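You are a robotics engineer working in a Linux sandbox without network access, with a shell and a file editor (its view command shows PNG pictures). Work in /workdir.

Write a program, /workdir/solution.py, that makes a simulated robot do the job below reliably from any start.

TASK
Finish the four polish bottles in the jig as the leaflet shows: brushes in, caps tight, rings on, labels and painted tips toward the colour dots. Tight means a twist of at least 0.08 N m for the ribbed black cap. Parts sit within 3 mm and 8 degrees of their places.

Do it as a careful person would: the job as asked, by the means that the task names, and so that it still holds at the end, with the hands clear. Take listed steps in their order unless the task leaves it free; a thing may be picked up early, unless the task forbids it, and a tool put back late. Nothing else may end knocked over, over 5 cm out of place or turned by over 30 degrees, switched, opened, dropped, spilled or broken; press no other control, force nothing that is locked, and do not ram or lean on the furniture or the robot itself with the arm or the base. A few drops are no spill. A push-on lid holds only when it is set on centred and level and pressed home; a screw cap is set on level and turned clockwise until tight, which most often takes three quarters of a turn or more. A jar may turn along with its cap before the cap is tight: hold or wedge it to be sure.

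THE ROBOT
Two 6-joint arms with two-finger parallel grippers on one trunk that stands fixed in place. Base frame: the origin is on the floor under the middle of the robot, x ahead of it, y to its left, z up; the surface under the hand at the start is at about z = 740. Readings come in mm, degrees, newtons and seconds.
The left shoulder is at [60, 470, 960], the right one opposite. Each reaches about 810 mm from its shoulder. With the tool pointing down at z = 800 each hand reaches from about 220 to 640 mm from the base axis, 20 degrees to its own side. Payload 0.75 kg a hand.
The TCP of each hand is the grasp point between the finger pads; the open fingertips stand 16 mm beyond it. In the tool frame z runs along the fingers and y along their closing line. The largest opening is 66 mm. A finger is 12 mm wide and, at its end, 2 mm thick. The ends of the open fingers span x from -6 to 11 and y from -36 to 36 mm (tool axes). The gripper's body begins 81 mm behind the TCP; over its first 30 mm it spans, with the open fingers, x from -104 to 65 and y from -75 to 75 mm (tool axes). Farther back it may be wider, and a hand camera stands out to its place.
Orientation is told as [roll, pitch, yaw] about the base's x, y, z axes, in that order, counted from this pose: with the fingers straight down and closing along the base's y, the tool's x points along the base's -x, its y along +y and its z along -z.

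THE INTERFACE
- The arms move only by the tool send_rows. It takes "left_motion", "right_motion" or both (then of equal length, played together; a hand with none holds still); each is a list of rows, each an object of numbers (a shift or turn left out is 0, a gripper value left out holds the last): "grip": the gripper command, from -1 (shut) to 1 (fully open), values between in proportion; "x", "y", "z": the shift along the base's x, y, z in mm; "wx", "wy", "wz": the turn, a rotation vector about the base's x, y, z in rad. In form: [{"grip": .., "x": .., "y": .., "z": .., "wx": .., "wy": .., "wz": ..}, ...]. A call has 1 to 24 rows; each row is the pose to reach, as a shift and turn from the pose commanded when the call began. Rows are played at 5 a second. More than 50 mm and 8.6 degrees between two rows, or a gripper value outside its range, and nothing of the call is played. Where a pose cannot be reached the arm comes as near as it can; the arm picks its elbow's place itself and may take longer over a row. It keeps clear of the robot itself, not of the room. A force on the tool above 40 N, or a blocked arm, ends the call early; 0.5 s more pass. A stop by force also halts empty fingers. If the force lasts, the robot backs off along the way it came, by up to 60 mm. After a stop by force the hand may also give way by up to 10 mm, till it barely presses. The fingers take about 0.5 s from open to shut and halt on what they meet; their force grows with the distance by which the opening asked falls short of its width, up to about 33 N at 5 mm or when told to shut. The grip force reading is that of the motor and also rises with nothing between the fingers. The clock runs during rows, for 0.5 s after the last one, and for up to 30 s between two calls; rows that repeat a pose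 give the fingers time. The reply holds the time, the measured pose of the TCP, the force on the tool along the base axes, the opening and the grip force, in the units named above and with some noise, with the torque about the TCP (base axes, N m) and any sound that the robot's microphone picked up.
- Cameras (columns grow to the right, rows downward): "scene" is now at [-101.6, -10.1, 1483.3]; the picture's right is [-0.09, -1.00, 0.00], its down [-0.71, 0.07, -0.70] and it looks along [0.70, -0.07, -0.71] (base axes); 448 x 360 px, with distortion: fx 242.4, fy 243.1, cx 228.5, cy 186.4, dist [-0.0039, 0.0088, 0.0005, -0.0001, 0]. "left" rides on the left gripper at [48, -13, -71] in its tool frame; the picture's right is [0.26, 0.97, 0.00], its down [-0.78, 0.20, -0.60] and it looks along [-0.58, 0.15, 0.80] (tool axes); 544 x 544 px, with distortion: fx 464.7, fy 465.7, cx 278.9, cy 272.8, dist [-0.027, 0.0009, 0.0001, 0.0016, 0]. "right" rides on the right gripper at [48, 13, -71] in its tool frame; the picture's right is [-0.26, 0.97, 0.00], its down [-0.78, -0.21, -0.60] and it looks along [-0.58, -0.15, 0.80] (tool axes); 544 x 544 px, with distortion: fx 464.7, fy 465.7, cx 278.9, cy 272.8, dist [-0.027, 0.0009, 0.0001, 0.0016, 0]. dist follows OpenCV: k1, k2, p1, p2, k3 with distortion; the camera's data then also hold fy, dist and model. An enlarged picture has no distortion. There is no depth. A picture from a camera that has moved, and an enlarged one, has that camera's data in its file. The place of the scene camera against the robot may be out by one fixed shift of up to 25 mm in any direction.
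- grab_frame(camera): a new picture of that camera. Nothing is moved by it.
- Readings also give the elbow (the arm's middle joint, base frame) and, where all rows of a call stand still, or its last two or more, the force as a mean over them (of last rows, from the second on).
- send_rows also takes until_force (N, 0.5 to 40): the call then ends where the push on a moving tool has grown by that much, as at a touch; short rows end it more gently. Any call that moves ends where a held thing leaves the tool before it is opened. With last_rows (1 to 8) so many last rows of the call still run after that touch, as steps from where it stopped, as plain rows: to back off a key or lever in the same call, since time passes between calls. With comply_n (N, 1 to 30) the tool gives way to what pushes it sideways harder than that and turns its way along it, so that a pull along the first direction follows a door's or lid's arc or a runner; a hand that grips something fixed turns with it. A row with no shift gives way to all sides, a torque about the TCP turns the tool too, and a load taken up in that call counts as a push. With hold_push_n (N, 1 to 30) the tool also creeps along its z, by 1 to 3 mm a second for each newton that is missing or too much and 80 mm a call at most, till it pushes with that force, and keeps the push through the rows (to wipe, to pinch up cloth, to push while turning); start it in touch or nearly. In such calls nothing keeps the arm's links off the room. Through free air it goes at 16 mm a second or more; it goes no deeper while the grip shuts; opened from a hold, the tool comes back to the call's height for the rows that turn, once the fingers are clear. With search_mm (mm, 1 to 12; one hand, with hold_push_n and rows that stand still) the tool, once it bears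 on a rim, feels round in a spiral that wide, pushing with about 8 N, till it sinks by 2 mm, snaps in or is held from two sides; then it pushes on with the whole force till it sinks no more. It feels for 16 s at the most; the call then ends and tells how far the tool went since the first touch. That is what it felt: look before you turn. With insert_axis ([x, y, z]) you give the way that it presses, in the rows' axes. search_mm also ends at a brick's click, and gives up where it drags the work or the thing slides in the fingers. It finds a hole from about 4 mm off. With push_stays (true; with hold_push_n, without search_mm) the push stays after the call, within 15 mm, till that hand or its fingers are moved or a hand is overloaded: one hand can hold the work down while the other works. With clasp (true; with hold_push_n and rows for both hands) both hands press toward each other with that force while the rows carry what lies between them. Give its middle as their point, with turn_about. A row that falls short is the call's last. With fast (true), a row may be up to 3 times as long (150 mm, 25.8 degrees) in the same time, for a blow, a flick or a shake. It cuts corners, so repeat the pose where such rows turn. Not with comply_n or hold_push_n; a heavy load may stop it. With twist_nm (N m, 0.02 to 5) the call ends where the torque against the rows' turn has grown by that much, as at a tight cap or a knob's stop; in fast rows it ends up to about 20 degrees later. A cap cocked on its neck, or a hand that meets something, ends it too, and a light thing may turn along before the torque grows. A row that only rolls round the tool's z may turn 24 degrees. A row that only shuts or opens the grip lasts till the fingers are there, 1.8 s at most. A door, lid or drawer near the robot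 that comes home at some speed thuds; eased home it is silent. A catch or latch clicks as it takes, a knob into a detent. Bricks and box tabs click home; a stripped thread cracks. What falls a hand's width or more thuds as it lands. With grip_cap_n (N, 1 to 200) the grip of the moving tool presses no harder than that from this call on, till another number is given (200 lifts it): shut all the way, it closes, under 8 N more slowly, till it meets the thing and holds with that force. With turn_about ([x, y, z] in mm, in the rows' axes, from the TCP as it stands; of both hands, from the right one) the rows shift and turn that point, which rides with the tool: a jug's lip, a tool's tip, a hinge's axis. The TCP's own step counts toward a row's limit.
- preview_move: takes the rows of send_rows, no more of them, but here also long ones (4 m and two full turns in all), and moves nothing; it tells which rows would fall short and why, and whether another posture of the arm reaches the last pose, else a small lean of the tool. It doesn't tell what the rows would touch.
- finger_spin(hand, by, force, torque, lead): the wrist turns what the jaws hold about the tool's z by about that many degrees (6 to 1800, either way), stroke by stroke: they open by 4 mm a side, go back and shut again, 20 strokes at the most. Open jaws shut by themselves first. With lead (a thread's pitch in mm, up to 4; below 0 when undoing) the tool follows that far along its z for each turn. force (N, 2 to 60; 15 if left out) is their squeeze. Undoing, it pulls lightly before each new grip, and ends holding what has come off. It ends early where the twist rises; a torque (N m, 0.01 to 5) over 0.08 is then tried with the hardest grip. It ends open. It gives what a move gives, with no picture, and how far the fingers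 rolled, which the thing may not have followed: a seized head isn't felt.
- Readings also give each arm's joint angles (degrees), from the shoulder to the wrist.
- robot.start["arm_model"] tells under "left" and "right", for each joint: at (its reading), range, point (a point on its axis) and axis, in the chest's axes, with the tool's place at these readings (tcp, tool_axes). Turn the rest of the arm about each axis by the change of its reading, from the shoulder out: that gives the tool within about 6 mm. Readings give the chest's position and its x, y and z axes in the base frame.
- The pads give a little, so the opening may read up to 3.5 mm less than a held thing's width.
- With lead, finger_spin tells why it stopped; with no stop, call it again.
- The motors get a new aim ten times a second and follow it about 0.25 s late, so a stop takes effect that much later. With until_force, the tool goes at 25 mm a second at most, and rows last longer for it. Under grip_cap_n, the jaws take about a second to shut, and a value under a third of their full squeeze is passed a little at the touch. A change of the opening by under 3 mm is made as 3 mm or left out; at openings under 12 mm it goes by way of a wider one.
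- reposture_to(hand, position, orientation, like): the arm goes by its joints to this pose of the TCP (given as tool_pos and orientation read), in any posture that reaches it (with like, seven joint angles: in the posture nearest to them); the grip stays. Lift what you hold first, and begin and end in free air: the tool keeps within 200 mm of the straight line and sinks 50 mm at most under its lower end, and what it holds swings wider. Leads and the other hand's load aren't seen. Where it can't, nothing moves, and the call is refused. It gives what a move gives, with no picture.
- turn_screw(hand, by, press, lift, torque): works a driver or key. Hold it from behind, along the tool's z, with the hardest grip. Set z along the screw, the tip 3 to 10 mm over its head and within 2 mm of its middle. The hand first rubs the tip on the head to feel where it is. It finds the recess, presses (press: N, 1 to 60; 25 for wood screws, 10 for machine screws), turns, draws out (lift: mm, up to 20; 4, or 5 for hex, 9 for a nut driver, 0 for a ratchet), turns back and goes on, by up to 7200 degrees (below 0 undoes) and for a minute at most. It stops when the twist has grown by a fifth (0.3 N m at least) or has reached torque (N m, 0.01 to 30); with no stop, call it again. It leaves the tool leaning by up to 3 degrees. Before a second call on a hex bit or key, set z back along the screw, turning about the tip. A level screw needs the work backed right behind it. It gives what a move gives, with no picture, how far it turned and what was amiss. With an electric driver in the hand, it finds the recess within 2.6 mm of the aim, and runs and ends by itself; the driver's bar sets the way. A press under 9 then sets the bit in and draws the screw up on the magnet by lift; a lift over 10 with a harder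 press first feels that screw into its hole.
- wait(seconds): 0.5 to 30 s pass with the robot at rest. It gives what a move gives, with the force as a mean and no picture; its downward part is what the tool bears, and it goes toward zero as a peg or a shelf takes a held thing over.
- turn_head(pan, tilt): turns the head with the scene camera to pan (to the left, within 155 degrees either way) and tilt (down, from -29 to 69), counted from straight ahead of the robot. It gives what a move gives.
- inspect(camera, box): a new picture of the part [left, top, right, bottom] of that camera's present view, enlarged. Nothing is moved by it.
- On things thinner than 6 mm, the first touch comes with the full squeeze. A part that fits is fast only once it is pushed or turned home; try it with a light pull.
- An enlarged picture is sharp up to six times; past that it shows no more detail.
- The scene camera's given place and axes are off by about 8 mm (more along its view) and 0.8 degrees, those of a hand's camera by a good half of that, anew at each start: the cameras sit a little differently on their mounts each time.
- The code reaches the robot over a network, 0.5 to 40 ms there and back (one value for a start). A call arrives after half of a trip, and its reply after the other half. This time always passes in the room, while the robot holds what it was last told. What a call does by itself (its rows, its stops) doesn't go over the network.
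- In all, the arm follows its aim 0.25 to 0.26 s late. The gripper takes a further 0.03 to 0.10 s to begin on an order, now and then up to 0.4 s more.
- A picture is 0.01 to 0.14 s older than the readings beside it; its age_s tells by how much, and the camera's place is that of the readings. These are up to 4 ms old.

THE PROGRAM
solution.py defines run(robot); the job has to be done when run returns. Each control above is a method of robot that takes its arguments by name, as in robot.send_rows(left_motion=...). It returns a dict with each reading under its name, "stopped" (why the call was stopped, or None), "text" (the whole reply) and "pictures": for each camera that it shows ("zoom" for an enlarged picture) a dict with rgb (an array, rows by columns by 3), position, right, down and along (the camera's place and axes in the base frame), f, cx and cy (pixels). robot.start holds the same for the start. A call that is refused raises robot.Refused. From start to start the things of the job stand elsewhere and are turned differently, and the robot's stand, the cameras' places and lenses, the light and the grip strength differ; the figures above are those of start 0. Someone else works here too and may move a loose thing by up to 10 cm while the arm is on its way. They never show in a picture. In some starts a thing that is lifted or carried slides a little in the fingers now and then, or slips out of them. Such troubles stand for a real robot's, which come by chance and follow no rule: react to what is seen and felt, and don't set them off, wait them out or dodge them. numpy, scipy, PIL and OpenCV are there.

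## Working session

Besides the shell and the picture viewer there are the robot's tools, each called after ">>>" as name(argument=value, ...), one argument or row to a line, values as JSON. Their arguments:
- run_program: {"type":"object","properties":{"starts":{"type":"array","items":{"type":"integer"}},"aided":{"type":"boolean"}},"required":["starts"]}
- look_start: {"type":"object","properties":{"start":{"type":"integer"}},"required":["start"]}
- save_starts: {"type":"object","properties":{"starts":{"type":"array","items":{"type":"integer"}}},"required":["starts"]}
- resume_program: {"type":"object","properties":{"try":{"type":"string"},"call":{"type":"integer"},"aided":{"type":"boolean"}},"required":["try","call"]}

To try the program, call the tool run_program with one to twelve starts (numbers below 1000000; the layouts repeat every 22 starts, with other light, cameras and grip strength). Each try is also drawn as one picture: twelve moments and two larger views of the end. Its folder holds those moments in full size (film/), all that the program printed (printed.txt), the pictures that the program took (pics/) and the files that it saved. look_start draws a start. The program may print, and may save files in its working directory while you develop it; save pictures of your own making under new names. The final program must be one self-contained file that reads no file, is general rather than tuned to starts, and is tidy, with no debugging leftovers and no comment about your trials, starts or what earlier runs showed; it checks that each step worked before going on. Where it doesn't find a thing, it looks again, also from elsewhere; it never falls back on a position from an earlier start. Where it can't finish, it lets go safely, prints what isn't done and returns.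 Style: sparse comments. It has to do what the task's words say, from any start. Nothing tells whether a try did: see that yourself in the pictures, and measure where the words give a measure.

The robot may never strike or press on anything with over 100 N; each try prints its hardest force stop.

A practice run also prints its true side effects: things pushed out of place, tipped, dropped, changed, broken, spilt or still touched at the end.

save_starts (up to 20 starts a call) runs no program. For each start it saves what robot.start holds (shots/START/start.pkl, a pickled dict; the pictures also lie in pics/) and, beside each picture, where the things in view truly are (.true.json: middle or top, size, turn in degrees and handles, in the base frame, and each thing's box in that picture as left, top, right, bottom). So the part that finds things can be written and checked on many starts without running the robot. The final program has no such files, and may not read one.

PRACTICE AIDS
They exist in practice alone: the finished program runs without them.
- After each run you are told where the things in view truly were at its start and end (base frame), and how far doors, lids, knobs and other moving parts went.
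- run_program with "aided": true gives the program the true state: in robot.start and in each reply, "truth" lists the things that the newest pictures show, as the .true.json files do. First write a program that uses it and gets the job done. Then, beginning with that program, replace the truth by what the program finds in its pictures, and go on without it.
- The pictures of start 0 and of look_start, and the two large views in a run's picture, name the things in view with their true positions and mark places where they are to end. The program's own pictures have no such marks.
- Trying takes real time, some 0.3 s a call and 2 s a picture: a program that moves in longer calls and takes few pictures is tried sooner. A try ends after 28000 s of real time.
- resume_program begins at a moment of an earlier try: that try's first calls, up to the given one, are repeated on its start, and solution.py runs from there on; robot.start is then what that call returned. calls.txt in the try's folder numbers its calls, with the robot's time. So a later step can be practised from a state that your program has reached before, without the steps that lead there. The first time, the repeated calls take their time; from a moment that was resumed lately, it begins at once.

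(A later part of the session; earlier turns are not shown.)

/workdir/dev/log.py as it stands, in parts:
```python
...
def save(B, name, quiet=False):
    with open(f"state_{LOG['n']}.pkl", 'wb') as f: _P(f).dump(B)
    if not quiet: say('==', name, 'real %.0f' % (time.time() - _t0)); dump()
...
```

>>> run_program(
  starts=[2473,2468,2470,2475,2476,2477,2465,2466,2469,2471,2472,2474],
)

```text
start 2473: the program ran to its end; ended at 2544 s after 1572 calls; force stops 0; side effects: none; picture: runs/072_start2473/film.png
truly, at the start (base frame, mm): capping jig middle [555.0, -5.0, 752.0], turned -131.0 degrees; square pink bottle middle [592.0, 262.0, 772.0], turned 151.0 degrees; pink swatch ring middle [542.0, 348.0, 753.0], turned -90.0 degrees; square teal bottle middle [478.0, 315.0, 772.0], turned -142.0 degrees; bottle brush middle [543.0, -209.0, 778.0], turned -90.0 degrees; teal swatch ring middle [682.0, 376.0, 753.0], turned 150.0 degrees; square purple bottle middle [644.0, 192.0, 754.0], turned 175.0 degrees; bottle brush middle [609.0, -209.0, 778.0], turned -90.0 degrees; purple swatch ring middle [528.0, 392.0, 751.0], turned -94.0 degrees; square orange bottle middle [543.0, 272.0, 772.0], turned -90.0 degrees; bottle brush middle [675.0, -209.0, 778.0], turned -90.0 degrees; orange swatch ring middle [599.0, 331.0, 753.0], turned -172.0 degrees; ribbed black cap middle [520.0, -306.0, 758.0], turned 51.0 degrees; ribbed black cap middle [368.0, -200.0, 750.0], turned 169.0 degrees; ribbed black cap middle [609.0, -281.0, 766.0], turned -90.0 degrees; ribbed black cap middle [365.0, -342.0, 750.0], turned -144.0 degrees
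truly, at the end (base frame, mm): capping jig middle [563.0, -10.0, 752.0], turned -126.0 degrees; square pink bottle middle [628.0, 76.0, 773.0], turned -126.0 degrees; pink swatch ring middle [618.0, 81.0, 790.0], turned -122.0 degrees; square teal bottle middle [585.0, 17.0, 773.0], turned -126.0 degrees; teal swatch ring middle [576.0, 23.0, 790.0], turned -123.0 degrees; square purple bottle middle [543.0, -41.0, 773.0], turned -126.0 degrees; purple swatch ring middle [533.0, -34.0, 790.0], turned -124.0 degrees; square orange bottle middle [501.0, -99.0, 773.0], turned -126.0 degrees; orange swatch ring middle [493.0, -92.0, 790.0], turned -128.0 degrees; ribbed black cap middle [543.0, -41.0, 803.0], turned -64.0 degrees; ribbed black cap middle [585.0, 17.0, 803.0], turned -79.0 degrees; ribbed black cap middle [501.0, -99.0, 803.0], turned 78.0 degrees; black powder jar middle [446.0, -490.0, 761.0], turned -90.0 degrees; purple powder jar middle [446.0, -555.0, 761.0], turned -90.0 degrees; yellow powder jar middle [511.0, -490.0, 761.0], turned -90.0 degrees; beige powder jar middle [511.0, -555.0, 761.0], turned -90.0 degrees
All four bottles are finished.

start 2468: the program ran to its end; ended at 2789 s after 1817 calls; force stops 0; side effects: none; picture: runs/072_start2468/film.png
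truly, at the start (base frame, mm): capping jig middle [544.0, -64.0, 752.0], turned -171.0 degrees; square pink bottle middle [485.0, 290.0, 772.0], turned -171.0 degrees; pink swatch ring middle [487.0, 231.0, 753.0], turned -11.0 degrees; square teal bottle middle [577.0, 419.0, 754.0], turned -106.0 degrees; teal swatch ring middle [593.0, 310.0, 753.0], turned 27.0 degrees; square purple bottle middle [529.0, 308.0, 772.0], turned -92.0 degrees; purple swatch ring middle [476.0, 348.0, 753.0], turned -90.0 degrees; square orange bottle middle [624.0, 220.0, 768.0], turned 142.0 degrees; orange swatch ring middle [690.0, 277.0, 753.0], turned -25.0 degrees; ribbed black cap middle [495.0, -252.0, 758.0], turned 85.0 degrees; ribbed black cap middle [398.0, -272.0, 750.0], turned -23.0 degrees; ribbed black cap middle [555.0, -324.0, 755.0], turned -59.0 degrees; ribbed black cap middle [675.0, -281.0, 766.0], turned -90.0 degrees; purple powder jar middle [446.0, -555.0, 761.0], turned -90.0 degrees; silver glitter pot middle [451.0, -765.0, 753.0], turned -90.0 degrees; stepped side middle [539.0, -671.0, 801.0], turned -90.0 degrees
truly, at the end (base frame, mm): capping jig middle [557.0, -58.0, 752.0], turned -172.0 degrees; square pink bottle middle [664.0, -46.0, 773.0], turned -172.0 degrees; pink swatch ring middle [662.0, -36.0, 790.0], turned -173.0 degrees; square teal bottle middle [593.0, -56.0, 773.0], turned -172.0 degrees; teal swatch ring middle [591.0, -45.0, 790.0], turned -173.0 degrees; square purple bottle middle [522.0, -66.0, 773.0], turned -172.0 degrees; purple swatch ring middle [522.0, -54.0, 790.0], turned -174.0 degrees; square orange bottle middle [451.0, -75.0, 773.0], turned -172.0 degrees; orange swatch ring middle [450.0, -64.0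, 790.0], turned -173.0 degrees; ribbed black cap middle [522.0, -66.0, 803.0], turned 22.0 degrees; ribbed black cap middle [593.0, -56.0, 803.0], turned 167.0 degrees; ribbed black cap middle [664.0, -46.0, 803.0], turned 24.0 degrees; ribbed black cap middle [451.0, -75.0, 803.0], turned 53.0 degrees; black powder jar middle [446.0, -490.0, 761.0], turned -90.0 degrees; purple powder jar middle [446.0, -555.0, 761.0], turned -90.0 degrees; yellow powder jar middle [511.0, -490.0, 761.0], turned -90.0 degrees
All four bottles are finished.

start 2470: the program ran to its end; ended at 3085 s after 2028 calls; force stops 0; side effects: none; picture: runs/072_start2470/film.png
truly, at the start (base frame, mm): capping jig middle [566.0, -39.0, 752.0], turned -6.0 degrees; square pink bottle middle [645.0, 267.0, 772.0], turned 3.0 degrees; bottle brush middle [477.0, -209.0, 778.0], turned -90.0 degrees; pink swatch ring middle [542.0, 348.0, 753.0], turned -90.0 degrees; square teal bottle middle [466.0, 195.0, 754.0], turned -99.0 degrees; bottle brush middle [543.0, -209.0, 778.0], turned -90.0 degrees; teal swatch ring middle [635.0, 395.0, 749.0], turned 108.0 degrees; square purple bottle middle [705.0, 300.0, 772.0], turned 171.0 degrees; bottle brush middle [609.0, -209.0, 778.0], turned -90.0 degrees; purple swatch ring middle [476.0, 348.0, 753.0], turned -90.0 degrees; square orange bottle middle [707.0, 354.0, 772.0], turned 112.0 degrees; bottle brush middle [675.0, -209.0, 778.0], turned -90.0 degrees; orange swatch ring middle [554.0, 290.0, 753.0], turned 142.0 degrees; ribbed black cap middle [532.0, -367.0, 750.0], turned 108.0 degrees; ribbed black cap middle [531.0, -170.0, 757.0], turned 84.0 degrees; ribbed black cap middle [448.0, -244.0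, 758.0], turned -89.0 degrees
truly, at the end (base frame, mm): capping jig middle [567.0, -51.0, 752.0], turned -8.0 degrees; square pink bottle middle [461.0, -32.0, 773.0], turned -8.0 degrees; pink swatch ring middle [460.0, -42.0, 790.0], turned -8.0 degrees; square teal bottle middle [532.0, -42.0, 773.0], turned -8.0 degrees; teal swatch ring middle [531.0, -52.0, 790.0], turned -10.0 degrees; square purple bottle middle [603.0, -52.0, 773.0], turned -8.0 degrees; purple swatch ring middle [600.0, -62.0, 790.0], turned -12.0 degrees; square orange bottle middle [674.0, -62.0, 773.0], turned -8.0 degrees; orange swatch ring middle [672.0, -72.0, 790.0], turned -7.0 degrees; ribbed black cap middle [603.0, -52.0, 803.0], turned -83.0 degrees; ribbed black cap middle [461.0, -32.0, 803.0], turned -98.0 degrees; ribbed black cap middle [532.0, -42.0, 803.0], turned -13.0 degrees; ribbed black cap middle [674.0, -62.0, 803.0], turned -150.0 degrees; black powder jar middle [446.0, -490.0, 761.0], turned -90.0 degrees; purple powder jar middle [446.0, -555.0, 761.0], turned -90.0 degrees; yellow powder jar middle [511.0, -490.0, 761.0], turned -90.0 degrees
All four bottles are finished.

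start 2475: the program ran to its end; ended at 2706 s after 1757 calls; force stops 0; side effects: none; picture: runs/072_start2475/film.png
truly, at the start (base frame, mm): capping jig middle [553.0, 71.0, 752.0], turned 142.0 degrees; square pink bottle middle [609.0, 272.0, 772.0], turned -90.0 degrees; pink swatch ring middle [542.0, 348.0, 753.0], turned -90.0 degrees; square teal bottle middle [524.0, 195.0, 754.0], turned 41.0 degrees; teal swatch ring middle [690.0, 397.0, 748.0], turned -135.0 degrees; square purple bottle middle [675.0, 272.0, 772.0], turned -90.0 degrees; bottle brush middle [609.0, -209.0, 778.0], turned -90.0 degrees; purple swatch ring middle [476.0, 348.0, 753.0], turned -90.0 degrees; square orange bottle middle [607.0, 206.0, 754.0], turned 29.0 degrees; bottle brush middle [675.0, -209.0, 778.0], turned -90.0 degrees; orange swatch ring middle [615.0, 380.0, 753.0], turned 90.0 degrees; ribbed black cap middle [416.0, -152.0, 750.0], turned 165.0 degrees; ribbed black cap middle [541.0, -147.0, 750.0], turned 118.0 degrees; ribbed black cap middle [510.0, -238.0, 758.0], turned 72.0 degrees; ribbed black cap middle [536.0, -363.0, 750.0], turned 110.0 degrees; brush board middle [576.0, -245.0, 765.0], turned -90.0 degrees
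truly, at the end (base frame, mm): capping jig middle [548.0, 69.0, 752.0], turned 144.0 degrees; square pink bottle middle [632.0, 3.0, 773.0], turned 144.0 degrees; pink swatch ring middle [638.0, 11.0, 790.0], turned 142.0 degrees; square teal bottle middle [574.0, 45.0, 773.0], turned 144.0 degrees; teal swatch ring middle [580.0, 54.0, 790.0], turned 142.0 degrees; square purple bottle middle [516.0, 88.0, 773.0], turned 144.0 degrees; purple swatch ring middle [522.0, 96.0, 790.0], turned 143.0 degrees; square orange bottle middle [458.0, 130.0, 773.0], turned 144.0 degrees; orange swatch ring middle [465.0, 138.0, 790.0], turned 142.0 degrees; ribbed black cap middle [632.0, 3.0, 803.0], turned -105.0 degrees; ribbed black cap middle [458.0, 130.0, 803.0], turned 76.0 degrees; ribbed black cap middle [516.0, 88.0, 803.0], turned 9.0 degrees; ribbed black cap middle [574.0, 45.0, 803.0], turned -57.0 degrees; black powder jar middle [446.0, -490.0, 761.0], turned -90.0 degrees; purple powder jar middle [446.0, -555.0, 761.0], turned -90.0 degrees; yellow powder jar middle [511.0, -490.0, 761.0], turned -90.0 degrees
All four bottles are finished.

start 2476: the program ran to its end; ended at 2442 s after 1559 calls; force stops 0; side effects: none; picture: runs/072_start2476/film.png
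truly, at the start (base frame, mm): capping jig middle [552.0, 1.0, 752.0], turned 83.0 degrees; square pink bottle middle [609.0, 272.0, 772.0], turned -90.0 degrees; pink swatch ring middle [542.0, 348.0, 753.0], turned -90.0 degrees; square teal bottle middle [599.0, 192.0, 754.0], turned 112.0 degrees; teal swatch ring middle [674.0, 360.0, 753.0], turned -99.0 degrees; square purple bottle middle [619.0, 423.0, 754.0], turned -116.0 degrees; bottle brush middle [609.0, -209.0, 778.0], turned -90.0 degrees; purple swatch ring middle [476.0, 348.0, 753.0], turned -90.0 degrees; square orange bottle middle [675.0, 259.0, 772.0], turned -25.0 degrees; bottle brush middle [675.0, -209.0, 778.0], turned -90.0 degrees; orange swatch ring middle [608.0, 348.0, 753.0], turned -90.0 degrees; ribbed black cap middle [477.0, -281.0, 766.0], turned -90.0 degrees; ribbed black cap middle [432.0, -308.0, 755.0], turned -145.0 degrees; ribbed black cap middle [549.0, -334.0, 750.0], turned -94.0 degrees; ribbed black cap middle [527.0, -257.0, 758.0], turned 134.0 degrees; bottle board middle [576.0, 310.0, 744.0], turned -90.0 degrees
truly, at the end (base frame, mm): capping jig middle [538.0, -1.0, 752.0], turned 88.0 degrees; square pink bottle middle [531.0, -108.0, 773.0], turned 88.0 degrees; pink swatch ring middle [541.0, -107.0, 790.0], turned 90.0 degrees; square teal bottle middle [533.0, -36.0, 773.0], turned 88.0 degrees; teal swatch ring middle [543.0, -35.0, 790.0], turned 92.0 degrees; square purple bottle middle [536.0, 36.0, 773.0], turned 88.0 degrees; purple swatch ring middle [546.0, 36.0, 790.0], turned 87.0 degrees; square orange bottle middle [539.0, 108.0, 773.0], turned 88.0 degrees; orange swatch ring middle [549.0, 108.0, 790.0], turned 89.0 degrees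; ribbed black cap middle [533.0, -36.0, 803.0], turned -87.0 degrees; ribbed black cap middle [531.0, -108.0, 803.0], turned -60.0 degrees; ribbed black cap middle [536.0, 36.0, 803.0], turned 133.0 degrees; ribbed black cap middle [539.0, 108.0, 803.0], turned -137.0 degrees; black powder jar middle [446.0, -490.0, 761.0], turned -90.0 degrees; purple powder jar middle [446.0, -555.0, 761.0], turned -90.0 degrees; yellow powder jar middle [511.0, -490.0, 761.0], turned -90.0 degrees
All four bottles are finished.

start 2477: the program ran to its end; ended at 2780 s after 1797 calls; force stops 0; side effects: none; picture: runs/072_start2477/film.png
truly, at the start (base frame, mm): capping jig middle [524.0, 127.0, 752.0], turned -8.0 degrees; square pink bottle middle [584.0, 202.0, 754.0], turned 125.0 degrees; bottle brush middle [477.0, -209.0, 778.0], turned -90.0 degrees; pink swatch ring middle [542.0, 348.0, 753.0], turned -90.0 degrees; square teal bottle middle [538.0, 288.0, 772.0], turned 167.0 degrees; bottle brush middle [543.0, -209.0, 778.0], turned -90.0 degrees; teal swatch ring middle [717.0, 378.0, 751.0], turned 170.0 degrees; square purple bottle middle [681.0, 202.0, 754.0], turned -84.0 degrees; bottle brush middle [609.0, -209.0, 778.0], turned -90.0 degrees; purple swatch ring middle [645.0, 363.0, 753.0], turned -40.0 degrees; square orange bottle middle [498.0, 219.0, 768.0], turned 141.0 degrees; bottle brush middle [675.0, -209.0, 778.0], turned -90.0 degrees; orange swatch ring middle [569.0, 396.0, 750.0], turned -89.0 degrees; ribbed black cap middle [477.0, -79.0, 750.0], turned 69.0 degrees; ribbed black cap middle [524.0, -243.0, 758.0], turned 173.0 degrees; ribbed black cap middle [510.0, -295.0, 758.0], turned 46.0 degrees
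truly, at the end (base frame, mm): capping jig middle [529.0, 142.0, 752.0], turned -3.0 degrees; square pink bottle middle [421.0, 150.0, 773.0], turned -3.0 degrees; pink swatch ring middle [421.0, 139.0, 790.0], turned -4.0 degrees; square teal bottle middle [494.0, 147.0, 773.0], turned -3.0 degrees; teal swatch ring middle [494.0, 135.0, 790.0], turned -4.0 degrees; square purple bottle middle [566.0, 143.0, 773.0], turned -3.0 degrees; purple swatch ring middle [564.0, 133.0, 790.0], turned -4.0 degrees; square orange bottle middle [637.0, 140.0, 773.0], turned -3.0 degrees; orange swatch ring middle [636.0, 130.0, 790.0], turned -4.0 degrees; ribbed black cap middle [566.0, 143.0, 803.0], turned 86.0 degrees; ribbed black cap middle [494.0, 147.0, 803.0], turned -125.0 degrees; ribbed black cap middle [421.0, 150.0, 803.0], turned -140.0 degrees; ribbed black cap middle [637.0, 140.0, 803.0], turned -121.0 degrees; black powder jar middle [446.0, -490.0, 761.0], turned -90.0 degrees; purple powder jar middle [446.0, -555.0, 761.0], turned -90.0 degrees; yellow powder jar middle [511.0, -490.0, 761.0], turned -90.0 degrees
All four bottles are finished.

start 2465: the program ran to its end; ended at 3160 s after 2001 calls; force stops 2, the hardest at 40 N; side effects: none; picture: runs/072_start2465/film.png
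truly, at the start (base frame, mm): capping jig middle [538.0, 131.0, 752.0], turned 13.0 degrees; square pink bottle middle [609.0, 272.0, 772.0], turned -90.0 degrees; bottle brush middle [477.0, -209.0, 778.0], turned -90.0 degrees; pink swatch ring middle [542.0, 348.0, 753.0], turned -90.0 degrees; square teal bottle middle [477.0, 272.0, 772.0], turned -90.0 degrees; bottle brush middle [543.0, -209.0, 778.0], turned -90.0 degrees; teal swatch ring middle [686.0, 370.0, 753.0], turned 0.0 degrees; square purple bottle middle [669.0, 243.0, 772.0], turned -24.0 degrees; bottle brush middle [609.0, -209.0, 778.0], turned -90.0 degrees; purple swatch ring middle [476.0, 348.0, 753.0], turned -90.0 degrees; square orange bottle middle [543.0, 272.0, 772.0], turned -90.0 degrees; bottle brush middle [675.0, -209.0, 778.0], turned -90.0 degrees; orange swatch ring middle [608.0, 348.0, 753.0], turned -90.0 degrees; ribbed black cap middle [496.0, -156.0, 754.0], turned 46.0 degrees; ribbed black cap middle [427.0, -161.0, 750.0], turned 153.0 degrees; ribbed black cap middle [459.0, -338.0, 750.0], turned -56.0 degrees
truly, at the end (base frame, mm): capping jig middle [529.0, 143.0, 752.0], turned 8.0 degrees; square pink bottle middle [421.0, 131.0, 773.0], turned 8.0 degrees; pink swatch ring middle [423.0, 121.0, 790.0], turned 9.0 degrees; square teal bottle middle [492.0, 141.0, 773.0], turned 8.0 degrees; teal swatch ring middle [493.0, 131.0, 790.0], turned 6.0 degrees; square purple bottle middle [563.0, 152.0, 773.0], turned 8.0 degrees; purple swatch ring middle [563.0, 141.0, 790.0], turned 5.0 degrees; square orange bottle middle [634.0, 162.0, 773.0], turned 8.0 degrees; orange swatch ring middle [635.0, 152.0, 790.0], turned 9.0 degrees; ribbed black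 cap middle [634.0, 162.0, 803.0], turned 116.0 degrees; ribbed black cap middle [563.0, 152.0, 803.0], turned -31.0 degrees; ribbed black cap middle [421.0, 131.0, 803.0], turned 131.0 degrees; ribbed black cap middle [492.0, 141.0, 803.0], turned -4.0 degrees; black powder jar middle [446.0, -490.0, 761.0], turned -90.0 degrees; purple powder jar middle [446.0, -555.0, 761.0], turned -90.0 degrees; yellow powder jar middle [511.0, -490.0, 761.0], turned -90.0 degrees
All four bottles are finished.

start 2466: the program ran to its end; ended at 2608 s after 1675 calls; force stops 0; side effects: none; picture: runs/072_start2466/film.png
truly, at the start (base frame, mm): capping jig middle [552.0, -5.0, 752.0], turned 156.0 degrees; square pink bottle middle [614.0, 304.0, 772.0], turned -18.0 degrees; pink swatch ring middle [673.0, 313.0, 753.0], turned 88.0 degrees; square teal bottle middle [477.0, 272.0, 772.0], turned -90.0 degrees; bottle brush middle [538.0, -197.0, 778.0], turned -90.0 degrees; teal swatch ring middle [708.0, 381.0, 754.0], turned -9.0 degrees; square purple bottle middle [557.0, 323.0, 772.0], turned -68.0 degrees; bottle brush middle [604.0, -196.0, 778.0], turned -90.0 degrees; purple swatch ring middle [620.0, 365.0, 753.0], turned -82.0 degrees; square orange bottle middle [552.0, 241.0, 772.0], turned 4.0 degrees; bottle brush middle [670.0, -196.0, 778.0], turned -90.0 degrees; orange swatch ring middle [538.0, 386.0, 754.0], turned -14.0 degrees; ribbed black cap middle [491.0, -251.0, 758.0], turned 108.0 degrees; ribbed black cap middle [539.0, -269.0, 766.0], turned -90.0 degrees; ribbed black cap middle [493.0, -395.0, 750.0], turned -85.0 degrees; ribbed black cap middle [416.0, -369.0, 750.0], turned -111.0 degrees
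truly, at the end (base frame, mm): capping jig middle [554.0, -19.0, 752.0], turned 149.0 degrees; square pink bottle middle [644.0, -77.0, 773.0], turned 149.0 degrees; pink swatch ring middle [649.0, -67.0, 790.0], turned 149.0 degrees; square teal bottle middle [582.0, -40.0, 773.0], turned 149.0 degrees; teal swatch ring middle [586.0, -30.0, 790.0], turned 153.0 degrees; square purple bottle middle [521.0, -3.0, 773.0], turned 149.0 degrees; purple swatch ring middle [525.0, 7.0, 790.0], turned 152.0 degrees; square orange bottle middle [459.0, 34.0, 773.0], turned 149.0 degrees; orange swatch ring middle [464.0, 43.0, 790.0], turned 146.0 degrees; ribbed black cap middle [521.0, -3.0, 803.0], turned -49.0 degrees; ribbed black cap middle [459.0, 34.0, 803.0], turned -154.0 degrees; ribbed black cap middle [582.0, -40.0, 803.0], turned 97.0 degrees; ribbed black cap middle [644.0, -77.0, 803.0], turned 130.0 degrees; black powder jar middle [446.0, -490.0, 761.0], turned -90.0 degrees; purple powder jar middle [446.0, -555.0, 761.0], turned -90.0 degrees; yellow powder jar middle [511.0, -490.0, 761.0], turned -90.0 degrees
All four bottles are finished.

start 2469: the program ran to its end; ended at 2549 s after 1585 calls; force stops 0; side effects: none; picture: runs/072_start2469/film.png
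truly, at the start (base frame, mm): capping jig middle [530.0, 61.0, 752.0], turned 42.0 degrees; square pink bottle middle [493.0, 342.0, 772.0], turned 163.0 degrees; pink swatch ring middle [585.0, 376.0, 753.0], turned -38.0 degrees; square teal bottle middle [514.0, 421.0, 754.0], turned -81.0 degrees; bottle brush middle [543.0, -209.0, 778.0], turned -90.0 degrees; teal swatch ring middle [680.0, 329.0, 753.0], turned 56.0 degrees; square purple bottle middle [485.0, 261.0, 772.0], turned -42.0 degrees; bottle brush middle [609.0, -209.0, 778.0], turned -90.0 degrees; purple swatch ring middle [641.0, 402.0, 747.0], turned -176.0 degrees; square orange bottle middle [553.0, 294.0, 772.0], turned 67.0 degrees; bottle brush middle [675.0, -209.0, 778.0], turned -90.0 degrees; orange swatch ring middle [556.0, 223.0, 749.0], turned -62.0 degrees; ribbed black cap middle [444.0, -129.0, 750.0], turned -49.0 degrees; ribbed black cap middle [518.0, -258.0, 758.0], turned 133.0 degrees; ribbed black cap middle [498.0, -304.0, 758.0], turned 132.0 degrees; ribbed black cap middle [675.0, -281.0, 766.0], turned -90.0 degrees
truly, at the end (base frame, mm): capping jig middle [525.0, 60.0, 752.0], turned 43.0 degrees; square pink bottle middle [444.0, -12.0, 773.0], turned 43.0 degrees; pink swatch ring middle [450.0, -19.0, 790.0], turned 44.0 degrees; square teal bottle middle [496.0, 38.0, 773.0], turned 43.0 degrees; teal swatch ring middle [502.0, 30.0, 790.0], turned 39.0 degrees; square purple bottle middle [548.0, 87.0, 773.0], turned 43.0 degrees; purple swatch ring middle [555.0, 79.0, 790.0], turned 42.0 degrees; square orange bottle middle [601.0, 136.0, 773.0], turned 43.0 degrees; orange swatch ring middle [608.0, 128.0, 790.0], turned 45.0 degrees; ribbed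 black cap middle [548.0, 87.0, 803.0], turned 148.0 degrees; ribbed black cap middle [496.0, 38.0, 803.0], turned -63.0 degrees; ribbed black cap middle [444.0, -12.0, 803.0], turned -32.0 degrees; ribbed black cap middle [601.0, 136.0, 803.0], turned -8.0 degrees; black powder jar middle [446.0, -490.0, 761.0], turned -90.0 degrees; purple powder jar middle [446.0, -555.0, 761.0], turned -90.0 degrees; yellow powder jar middle [511.0, -490.0, 761.0], turned -90.0 degrees
All four bottles are finished.

start 2471: the program ran to its end; ended at 2551 s after 1671 calls; force stops 0; side effects: none; picture: runs/072_start2471/film.png
truly, at the start (base frame, mm): capping jig middle [548.0, -37.0, 752.0], turned 168.0 degrees; square pink bottle middle [620.0, 268.0, 772.0], turned -88.0 degrees; bottle brush middle [477.0, -209.0, 778.0], turned -90.0 degrees; pink swatch ring middle [628.0, 226.0, 751.0], turned 89.0 degrees; square teal bottle middle [488.0, 263.0, 772.0], turned -88.0 degrees; bottle brush middle [543.0, -209.0, 778.0], turned -90.0 degrees; teal swatch ring middle [704.0, 276.0, 753.0], turned 8.0 degrees; square purple bottle middle [561.0, 313.0, 772.0], turned 131.0 degrees; bottle brush middle [609.0, -209.0, 778.0], turned -90.0 degrees; purple swatch ring middle [494.0, 390.0, 747.0], turned -137.0 degrees; square orange bottle middle [554.0, 265.0, 772.0], turned -88.0 degrees; bottle brush middle [675.0, -209.0, 778.0], turned -90.0 degrees; orange swatch ring middle [579.0, 393.0, 748.0], turned 134.0 degrees; ribbed black cap middle [505.0, -294.0, 758.0], turned 21.0 degrees; ribbed black cap middle [563.0, -359.0, 750.0], turned 92.0 degrees; ribbed black cap middle [444.0, -286.0, 758.0], turned 4.0 degrees
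truly, at the end (base frame, mm): capping jig middle [541.0, -41.0, 752.0], turned 157.0 degrees; square pink bottle middle [639.0, -86.0, 773.0], turned 157.0 degrees; pink swatch ring middle [642.0, -76.0, 790.0], turned 155.0 degrees; square teal bottle middle [573.0, -57.0, 773.0], turned 157.0 degrees; teal swatch ring middle [576.0, -47.0, 790.0], turned 158.0 degrees; square purple bottle middle [507.0, -29.0, 773.0], turned 157.0 degrees; purple swatch ring middle [510.0, -18.0, 790.0], turned 159.0 degrees; square orange bottle middle [441.0, 0.0, 773.0], turned 157.0 degrees; orange swatch ring middle [444.0, 10.0, 790.0], turned 158.0 degrees; ribbed black cap middle [507.0, -29.0, 803.0], turned -16.0 degrees; ribbed black cap middle [441.0, 0.0, 803.0], turned 113.0 degrees; ribbed black cap middle [573.0, -57.0, 803.0], turned 21.0 degrees; ribbed black cap middle [639.0, -86.0, 803.0], turned -25.0 degrees; black powder jar middle [446.0, -490.0, 761.0], turned -90.0 degrees; purple powder jar middle [446.0, -555.0, 761.0], turned -90.0 degrees; yellow powder jar middle [511.0, -490.0, 761.0], turned -90.0 degrees
All four bottles are finished.

start 2472: the program ran to its end; ended at 2833 s after 1831 calls; force stops 0; side effects: none; picture: runs/072_start2472/film.png
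truly, at the start (base frame, mm): capping jig middle [553.0, 94.0, 752.0], turned -6.0 degrees; square pink bottle middle [606.0, 270.0, 772.0], turned -88.0 degrees; pink swatch ring middle [536.0, 343.0, 753.0], turned -88.0 degrees; square teal bottle middle [474.0, 265.0, 772.0], turned -88.0 degrees; bottle brush middle [543.0, -209.0, 778.0], turned -90.0 degrees; teal swatch ring middle [649.0, 369.0, 753.0], turned 86.0 degrees; square purple bottle middle [713.0, 203.0, 754.0], turned 27.0 degrees; bottle brush middle [609.0, -209.0, 778.0], turned -90.0 degrees; purple swatch ring middle [470.0, 341.0, 753.0], turned -88.0 degrees; square orange bottle middle [527.0, 252.0, 772.0], turned 153.0 degrees; bottle brush middle [675.0, -209.0, 778.0], turned -90.0 degrees; orange swatch ring middle [602.0, 314.0, 753.0], turned -78.0 degrees; ribbed black cap middle [546.0, -245.0, 758.0], turned 117.0 degrees; ribbed black cap middle [419.0, -273.0, 750.0], turned -175.0 degrees; ribbed black cap middle [543.0, -305.0, 758.0], turned 148.0 degrees; ribbed black cap middle [461.0, -360.0, 750.0], turned 52.0 degrees
truly, at the end (base frame, mm): capping jig middle [550.0, 97.0, 752.0], turned -12.0 degrees; square pink bottle middle [445.0, 123.0, 773.0], turned -12.0 degrees; pink swatch ring middle [442.0, 114.0, 790.0], turned -11.0 degrees; square teal bottle middle [515.0, 108.0, 773.0], turned -12.0 degrees; teal swatch ring middle [513.0, 98.0, 790.0], turned -9.0 degrees; square purple bottle middle [585.0, 92.0, 773.0], turned -12.0 degrees; purple swatch ring middle [582.0, 82.0, 790.0], turned -15.0 degrees; square orange bottle middle [656.0, 78.0, 773.0], turned -12.0 degrees; orange swatch ring middle [652.0, 67.0, 790.0], turned -14.0 degrees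; ribbed black cap middle [656.0, 78.0, 803.0], turned 47.0 degrees; ribbed black cap middle [445.0, 123.0, 803.0], turned -67.0 degrees; ribbed black cap middle [585.0, 92.0, 803.0], turned 3.0 degrees; ribbed black cap middle [515.0, 108.0, 803.0], turned -56.0 degrees; black powder jar middle [446.0, -490.0, 761.0], turned -90.0 degrees; purple powder jar middle [446.0, -555.0, 761.0], turned -90.0 degrees; yellow powder jar middle [511.0, -490.0, 761.0], turned -90.0 degrees
All four bottles are finished.

start 2474: the program ran to its end; ended at 2259 s after 1459 calls; force stops 0; side effects: none; picture: runs/072_start2474/film.png
truly, at the start (base frame, mm): capping jig middle [537.0, -16.0, 752.0], turned 148.0 degrees; square pink bottle middle [639.0, 297.0, 772.0], turned -146.0 degrees; bottle brush middle [472.0, -207.0, 778.0], turned -89.0 degrees; pink swatch ring middle [515.0, 402.0, 747.0], turned -175.0 degrees; square teal bottle middle [454.0, 199.0, 754.0], turned -127.0 degrees; bottle brush middle [538.0, -206.0, 778.0], turned -89.0 degrees; teal swatch ring middle [716.0, 375.0, 751.0], turned 164.0 degrees; square purple bottle middle [704.0, 254.0, 772.0], turned -42.0 degrees; bottle brush middle [604.0, -205.0, 778.0], turned -89.0 degrees; purple swatch ring middle [542.0, 337.0, 753.0], turned 170.0 degrees; square orange bottle middle [477.0, 344.0, 772.0], turned -84.0 degrees; bottle brush middle [670.0, -204.0, 778.0], turned -89.0 degrees; orange swatch ring middle [534.0, 235.0, 754.0], turned 143.0 degrees; ribbed black cap middle [459.0, -288.0, 758.0], turned -102.0 degrees; ribbed black cap middle [539.0, -278.0, 766.0], turned -89.0 degrees; ribbed black cap middle [605.0, -277.0, 766.0], turned -89.0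 degrees
truly, at the end (base frame, mm): capping jig middle [523.0, -25.0, 752.0], turned 156.0 degrees; square pink bottle middle [619.0, -72.0, 773.0], turned 156.0 degrees; pink swatch ring middle [623.0, -62.0, 790.0], turned 156.0 degrees; square teal bottle middle [554.0, -42.0, 773.0], turned 156.0 degrees; teal swatch ring middle [557.0, -32.0, 790.0], turned 154.0 degrees; square purple bottle middle [488.0, -13.0, 773.0], turned 156.0 degrees; purple swatch ring middle [491.0, -3.0, 790.0], turned 159.0 degrees; square orange bottle middle [422.0, 17.0, 773.0], turned 156.0 degrees; orange swatch ring middle [426.0, 26.0, 790.0], turned 156.0 degrees; ribbed black cap middle [619.0, -72.0, 803.0], turned -24.0 degrees; ribbed black cap middle [554.0, -42.0, 803.0], turned -27.0 degrees; ribbed black cap middle [422.0, 17.0, 803.0], turned -55.0 degrees; ribbed black cap middle [488.0, -13.0, 803.0], turned -70.0 degrees; black powder jar middle [446.0, -490.0, 761.0], turned -90.0 degrees; purple powder jar middle [446.0, -555.0, 761.0], turned -90.0 degrees; yellow powder jar middle [511.0, -490.0, 761.0], turned -90.0 degrees
All four bottles are finished.
```

```bash
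cd /workdir && for d in runs/072_*; do echo "## $d"; cat $d/printed.txt | head -20; grep -ci "thud\|left the tool\|leaves\|slip" $d/calls.txt; done; ls runs/072_start2465 runs/072_start2465/film; grep -n -i "force" runs/072_start2465/calls.txt | grep -i -v until_force | head; sed -n 1,5p runs/072_start2465/calls.txt | cut -c1-300
```

```text
## runs/072_start2465
All four bottles are finished.
0
## runs/072_start2466
All four bottles are finished.
0
## runs/072_start2468
All four bottles are finished.
0
## runs/072_start2469
All four bottles are finished.
0
## runs/072_start2470
All four bottles are finished.
0
## runs/072_start2471
All four bottles are finished.
0
## runs/072_start2472
All four bottles are finished.
0
## runs/072_start2473
All four bottles are finished.
0
## runs/072_start2474
All four bottles are finished.
0
## runs/072_start2475
All four bottles are finished.
0
## runs/072_start2476
All four bottles are finished.
0
## runs/072_start2477
All four bottles are finished.
0
runs/072_start2465:
calls.txt
film
film.png
pics
printed.txt
solution.py

runs/072_start2465/film:
00_0s.png
01_59s.png
02_161s.png
03_266s.png
04_521s.png
05_797s.png
06_1098s.png
07_1353s.png
08_1850s.png
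09_2276s.png
10_2947s.png
11_3160s.png
1 2.4 s send_rows
2 6.3 s send_rows
3 6.4 s inspect
4 6.4 s inspect
5 11.4 s send_rows
```

View /workdir/runs/072_start2465/film.png

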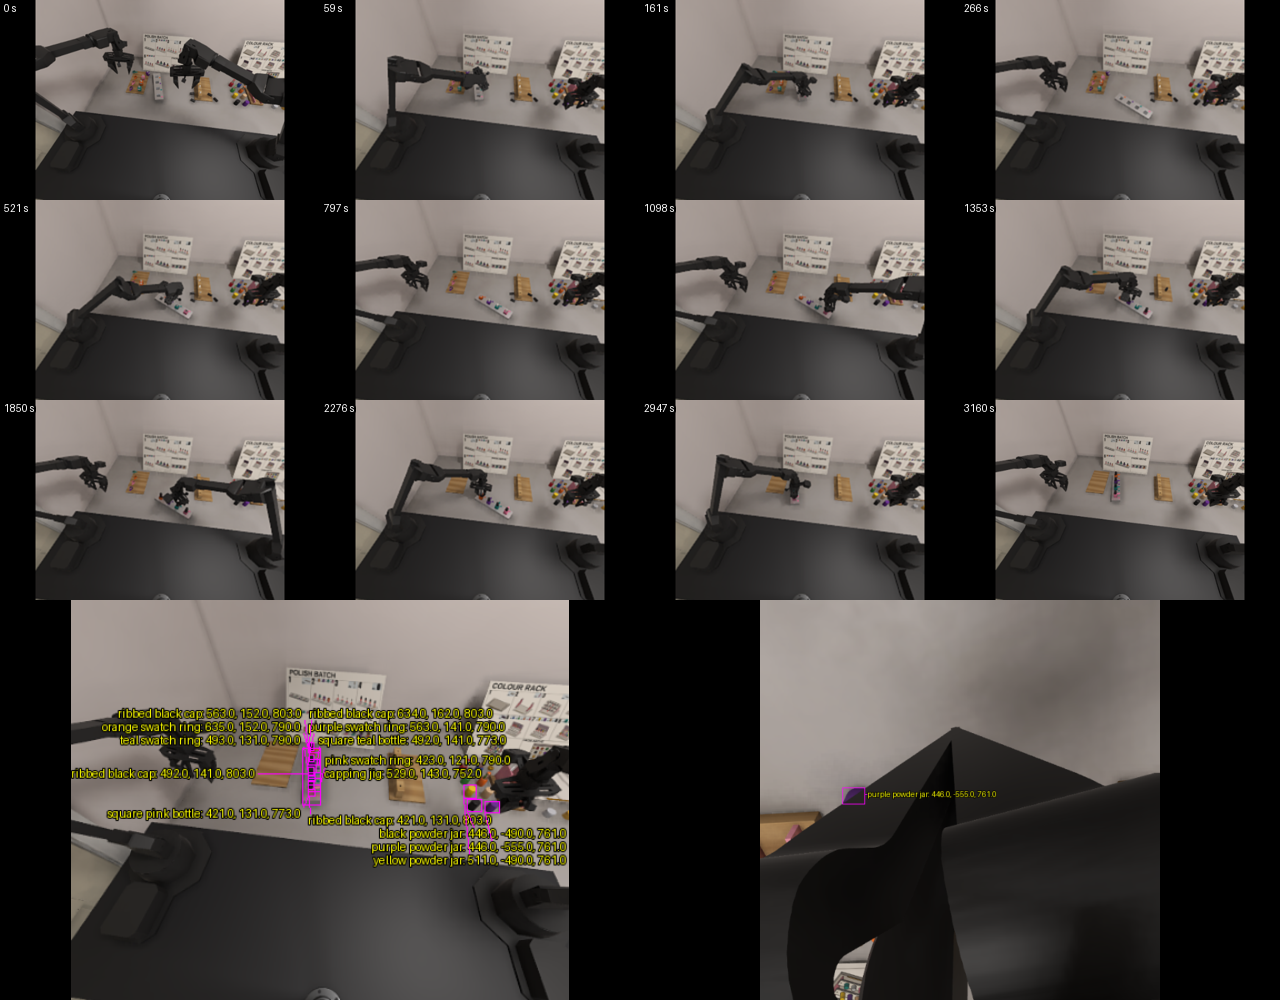

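```bash
cd /workdir && ls runs/072_start2465/pics | tail -12; ls runs/072_start2465/pics | wc -l; ls; ls dev | head -80
```

```text
918_zoom.json
918_zoom.png
920_zoom.json
920_zoom.png
931_zoom.json
931_zoom.png
942_zoom.json
942_zoom.png
952_zoom.json
952_zoom.png
990_zoom.json
990_zoom.png
498
build.py
dev
layouts.txt
lg
ln
m1.png
m2.png
mont.py
pics
runs
shots
sm
solution.py
src
src_c3
src_c4
src_c5
src_c6
src_slow
start0
vw
a1.py
a2.py
a3.py
a4.py
a5.py
a6.py
a7.py
a8.py
askew.py
b1.py
b2.py
b3.py
back.py
c1.py
c2.py
c3.py
c4.py
c5.py
cal14.pkl
cal19.pkl
cal3.pkl
capstat.py
collect.py
common.py
d1.py
d2.py
d3.py
drift.py
e1.py
e2.py
e3.py
e4.py
ed.py
empty.py
end067.py
f1.py
falsies.py
farmap.py
final_candidate.py
final_candidate2.py
final_candidate3.py
final_candidate4.py
final_candidate5.py
final_candidate6.py
fing.py
fulljig.py
give.py
hung.py
hungrun.py
jumps.py
kin.py
log.py
mc.py
mc0.py
mv.py
ok.py
perch.py
perchrun.py
plot.py
probe.py
pulldev.py
pulls.py
resume.txt
resurvey.py
ringyaw.py
ringyaw2.py
ringyaw3.py
shadows.py
sheet.py
simpull.py
simpull2.py
simpush.py
t1.py
t2.py
t3.py
trace.py
track.py
tw.py
twirlable.py
vis0.py
```

```bash
cd /workdir && cat dev/end067.py | head -60; ls runs/072_start2465/pics | grep png | sort -n | tail -12
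```

```text
import numpy as np
# start: jig start, jig end, bottles (x,y,yaw), rings (x,y,yaw)
D={
2220:((544,99,-39),(538,92,-38),[(454,159,-38),(511,116,-38),(568,71,-38),(624,27,-38)],[(448,150,-35),(505,106,-36),(560,63,-39),(617,20,-40)]),
2221:((578,59,82),(588,57,80),[(568,-49,80),(579,22,80),(591,93,80),(603,164,80)],[(579,-50,80),(589,20,78),(601,90,81),(613,162,82)]),
2222:((527,71,-37),(527,71,-35),[(440,135,-35),(499,93,-35),(558,52,-35),(617,11,-35)],[(433,125,-34),(492,84,-33),(553,43,-32),(609,2,-38)]),
2223:((538,131,13),(545,136,12),[(440,117,12),(510,132,12),(579,147,12),(650,162,12)],[(442,108,12),(512,123,12),(581,137,9),(651,152,8)]),
2224:((552,-5,156),(543,-15,148),[(632,-74,148),(571,-36,148),(510,2,148),(449,41,148)],[(637,-64,152),(575,-26,149),(515,12,147),(454,50,148)]),
2225:((566,30,-90),(566,32,-90),[(570,139,-90),(569,67,-90),(568,-3,-90),(569,-76,-90)],[(560,139,-90),(557,67,-91),(557,-2,-94),(558,-74,-92)]),
2226:((544,-64,-171),(544,-54,-174),[(652,-45,-174),(580,-53,-174),(508,-60,-174),(437,-67,-174)],[(649,-35,-172),(578,-42,-173),(506,-49,-174),(436,-56,-178)]),
2227:((530,61,42),(527,56,43),[(446,-16,43),(498,33,43),(551,83,43),(603,132,43)],[(452,-24,42),(504,25,40),(557,74,43),(609,124,42)]),
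2228:((566,-39,-6),(566,-50,-5),[(458,-38,-5),(530,-44,-5),(602,-50,-5),(673,-55,-5)],[(456,-48,-6),(528,-54,-7),(600,-60,-6),(671,-65,-10)]),
2229:((548,-37,168),(541,-40,158),[(640,-83,158),(573,-55,158),(507,-28,158),(441,-1,158)],[(643,-73,155),(576,-44,159),(512,-17,156),(445,10,160)]),
2230:((553,94,-6),(558,88,-7),[(451,104,-7),(522,95,-7),(594,86,-7),(665,77,-7)],[(450,93,-5),(521,84,-6),(591,75,-9),(663,65,-8)]),
2231:((555,-5,-131),(544,3,-125),[(607,90,-125),(566,30,-125),(525,-29,-125),(485,-88,-124)],[(598,95,-122),(557,36,-124),(516,-22,-125),(476,-82,-125)]),
}
w=lambda a:(a+180)%360-180
rot=lambda a:np.exp(1j*np.radians(a))
for s,(j0,j,B,R) in D.items():
    o=complex(*j[:2])
    db=[abs((complex(*b[:2])-o)/rot(j[2])-complex((i-1.5)*72,3)) for i,b in enumerate(B)]
    dr=[abs(complex(*r[:2])+11.3j*rot(r[2])-complex(*b[:2])) for r,b in zip(R,B)]
    print(s,'jig %.0f mm %d deg'%(abs(o-complex(*j0[:2])),abs(w(j[2]-j0[2]))),'| bottles %.1f mm %d deg'%(max(db),max(abs(w(b[2]-j[2])) for b in B)),'| rings %.1f mm %d deg'%(max(dr),max(abs(w(r[2]-j[2])) for r in R)))
2009_zoom.png
2012_zoom.png
2014_zoom.png
2016_zoom.png
2018_zoom.png
2021_zoom.png
2064_zoom.png
2065_zoom.png
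2068_zoom.png
2070_zoom.png
2072_zoom.png
2074_zoom.png
```

```bash
cd /workdir && cat > dev/end072.py <<'EOF'
import numpy as np
D={
2473:((555,-5,-131),(563,-10,-126),[(628,76,-126),(585,17,-126),(543,-41,-126),(501,-99,-126)],[(618,81,-122),(576,23,-123),(533,-34,-124),(493,-92,-128)]),
2468:((544,-64,-171),(557,-58,-172),[(664,-46,-172),(593,-56,-172),(522,-66,-172),(451,-75,-172)],[(662,-36,-173),(591,-45,-173),(522,-54,-174),(450,-64,-173)]),
2470:((566,-39,-6),(567,-51,-8),[(461,-32,-8),(532,-42,-8),(603,-52,-8),(674,-62,-8)],[(460,-42,-8),(531,-52,-10),(600,-62,-12),(672,-72,-7)]),
2475:((553,71,142),(548,69,144),[(632,3,144),(574,45,144),(516,88,144),(458,130,144)],[(638,11,142),(580,54,142),(522,96,143),(465,138,142)]),
2476:((552,1,83),(538,-1,88),[(531,-108,88),(533,-36,88),(536,36,88),(539,108,88)],[(541,-107,90),(543,-35,92),(546,36,87),(549,108,89)]),
2477:((524,127,-8),(529,142,-3),[(421,150,-3),(494,147,-3),(566,143,-3),(637,140,-3)],[(421,139,-4),(494,135,-4),(564,133,-4),(636,130,-4)]),
2465:((538,131,13),(529,143,8),[(421,131,8),(492,141,8),(563,152,8),(634,162,8)],[(423,121,9),(493,131,6),(563,141,5),(635,152,9)]),
2466:((552,-5,156),(554,-19,149),[(644,-77,149),(582,-40,149),(521,-3,149),(459,34,149)],[(649,-67,149),(586,-30,153),(525,7,152),(464,43,146)]),
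2469:((530,61,42),(525,60,43),[(444,-12,43),(496,38,43),(548,87,43),(601,136,43)],[(450,-19,44),(502,30,39),(555,79,42),(608,128,45)]),
2471:((548,-37,168),(541,-41,157),[(639,-86,157),(573,-57,157),(507,-29,157),(441,0,157)],[(642,-76,155),(576,-47,158),(510,-18,159),(444,10,158)]),
2472:((553,94,-6),(550,97,-12),[(445,123,-12),(515,108,-12),(585,92,-12),(656,78,-12)],[(442,114,-11),(513,98,-9),(582,82,-15),(652,67,-14)]),
2474:((537,-16,148),(523,-25,156),[(619,-72,156),(554,-42,156),(488,-13,156),(422,17,156)],[(623,-62,156),(557,-32,154),(491,-3,159),(426,26,156)]),
}
w=lambda a:(a+180)%360-180
rot=lambda a:np.exp(1j*np.radians(a))
for s,(j0,j,B,R) in D.items():
    o=complex(*j[:2])
    db=[abs((complex(*b[:2])-o)/rot(j[2])-complex((i-1.5)*72,3)) for i,b in enumerate(B)]
    dr=[abs(complex(*r[:2])+11.3j*rot(r[2])-complex(*b[:2])) for r,b in zip(R,B)]
    print(s,'jig %.0f mm %d deg'%(abs(o-complex(*j0[:2])),abs(w(j[2]-j0[2]))),'| bottles %.1f mm %d deg'%(max(db),max(abs(w(b[2]-j[2])) for b in B)),'| rings %.1f mm %d deg'%(max(dr),max(abs(w(r[2]-j[2])) for r in R)))
EOF
python3 dev/end072.py
python3 - <<'EOF'
import glob,os,re
from PIL import Image,ImageDraw
ds=sorted(glob.glob('/workdir/runs/072_*'))
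W=200
for part,name in ((ds[:6],'m1.png'),(ds[6:],'m2.png')):
    M=Image.new('RGB',(W*8,W*6))
    for r,d in enumerate(part):
        fs=sorted(glob.glob(d+'/pics/*.png'),key=lambda f:int(os.path.basename(f).split('_')[0]))[-8:]
        for c,f in enumerate(fs):
            im=Image.open(f).convert('RGB'); im.thumbnail((W,W)); M.paste(im,(c*W,r*W))
            ImageDraw.Draw(M).text((c*W+2,r*W+2),d[-4:]+' '+os.path.basename(f)[:4],fill=(255,255,0))
    M.save('/workdir/'+name)
EOF
```

```text
2473 jig 9 mm 5 deg | bottles 1.6 mm 0 deg | rings 1.1 mm 4 deg
2468 jig 14 mm 1 deg | bottles 1.1 mm 0 deg | rings 1.4 mm 2 deg
2470 jig 12 mm 2 deg | bottles 1.1 mm 0 deg | rings 1.5 mm 4 deg
2475 jig 5 mm 2 deg | bottles 1.6 mm 0 deg | rings 1.3 mm 2 deg
2476 jig 14 mm 5 deg | bottles 1.1 mm 0 deg | rings 1.6 mm 4 deg
2477 jig 16 mm 5 deg | bottles 0.9 mm 0 deg | rings 1.8 mm 1 deg
2465 jig 15 mm 5 deg | bottles 1.8 mm 0 deg | rings 1.4 mm 3 deg
2466 jig 14 mm 7 deg | bottles 1.3 mm 0 deg | rings 1.4 mm 4 deg
2469 jig 5 mm 1 deg | bottles 1.3 mm 0 deg | rings 2.2 mm 4 deg
2471 jig 8 mm 11 deg | bottles 1.7 mm 0 deg | rings 1.8 mm 2 deg
2472 jig 4 mm 6 deg | bottles 1.0 mm 0 deg | rings 2.3 mm 3 deg
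2474 jig 17 mm 8 deg | bottles 1.5 mm 0 deg | rings 2.0 mm 3 deg
```

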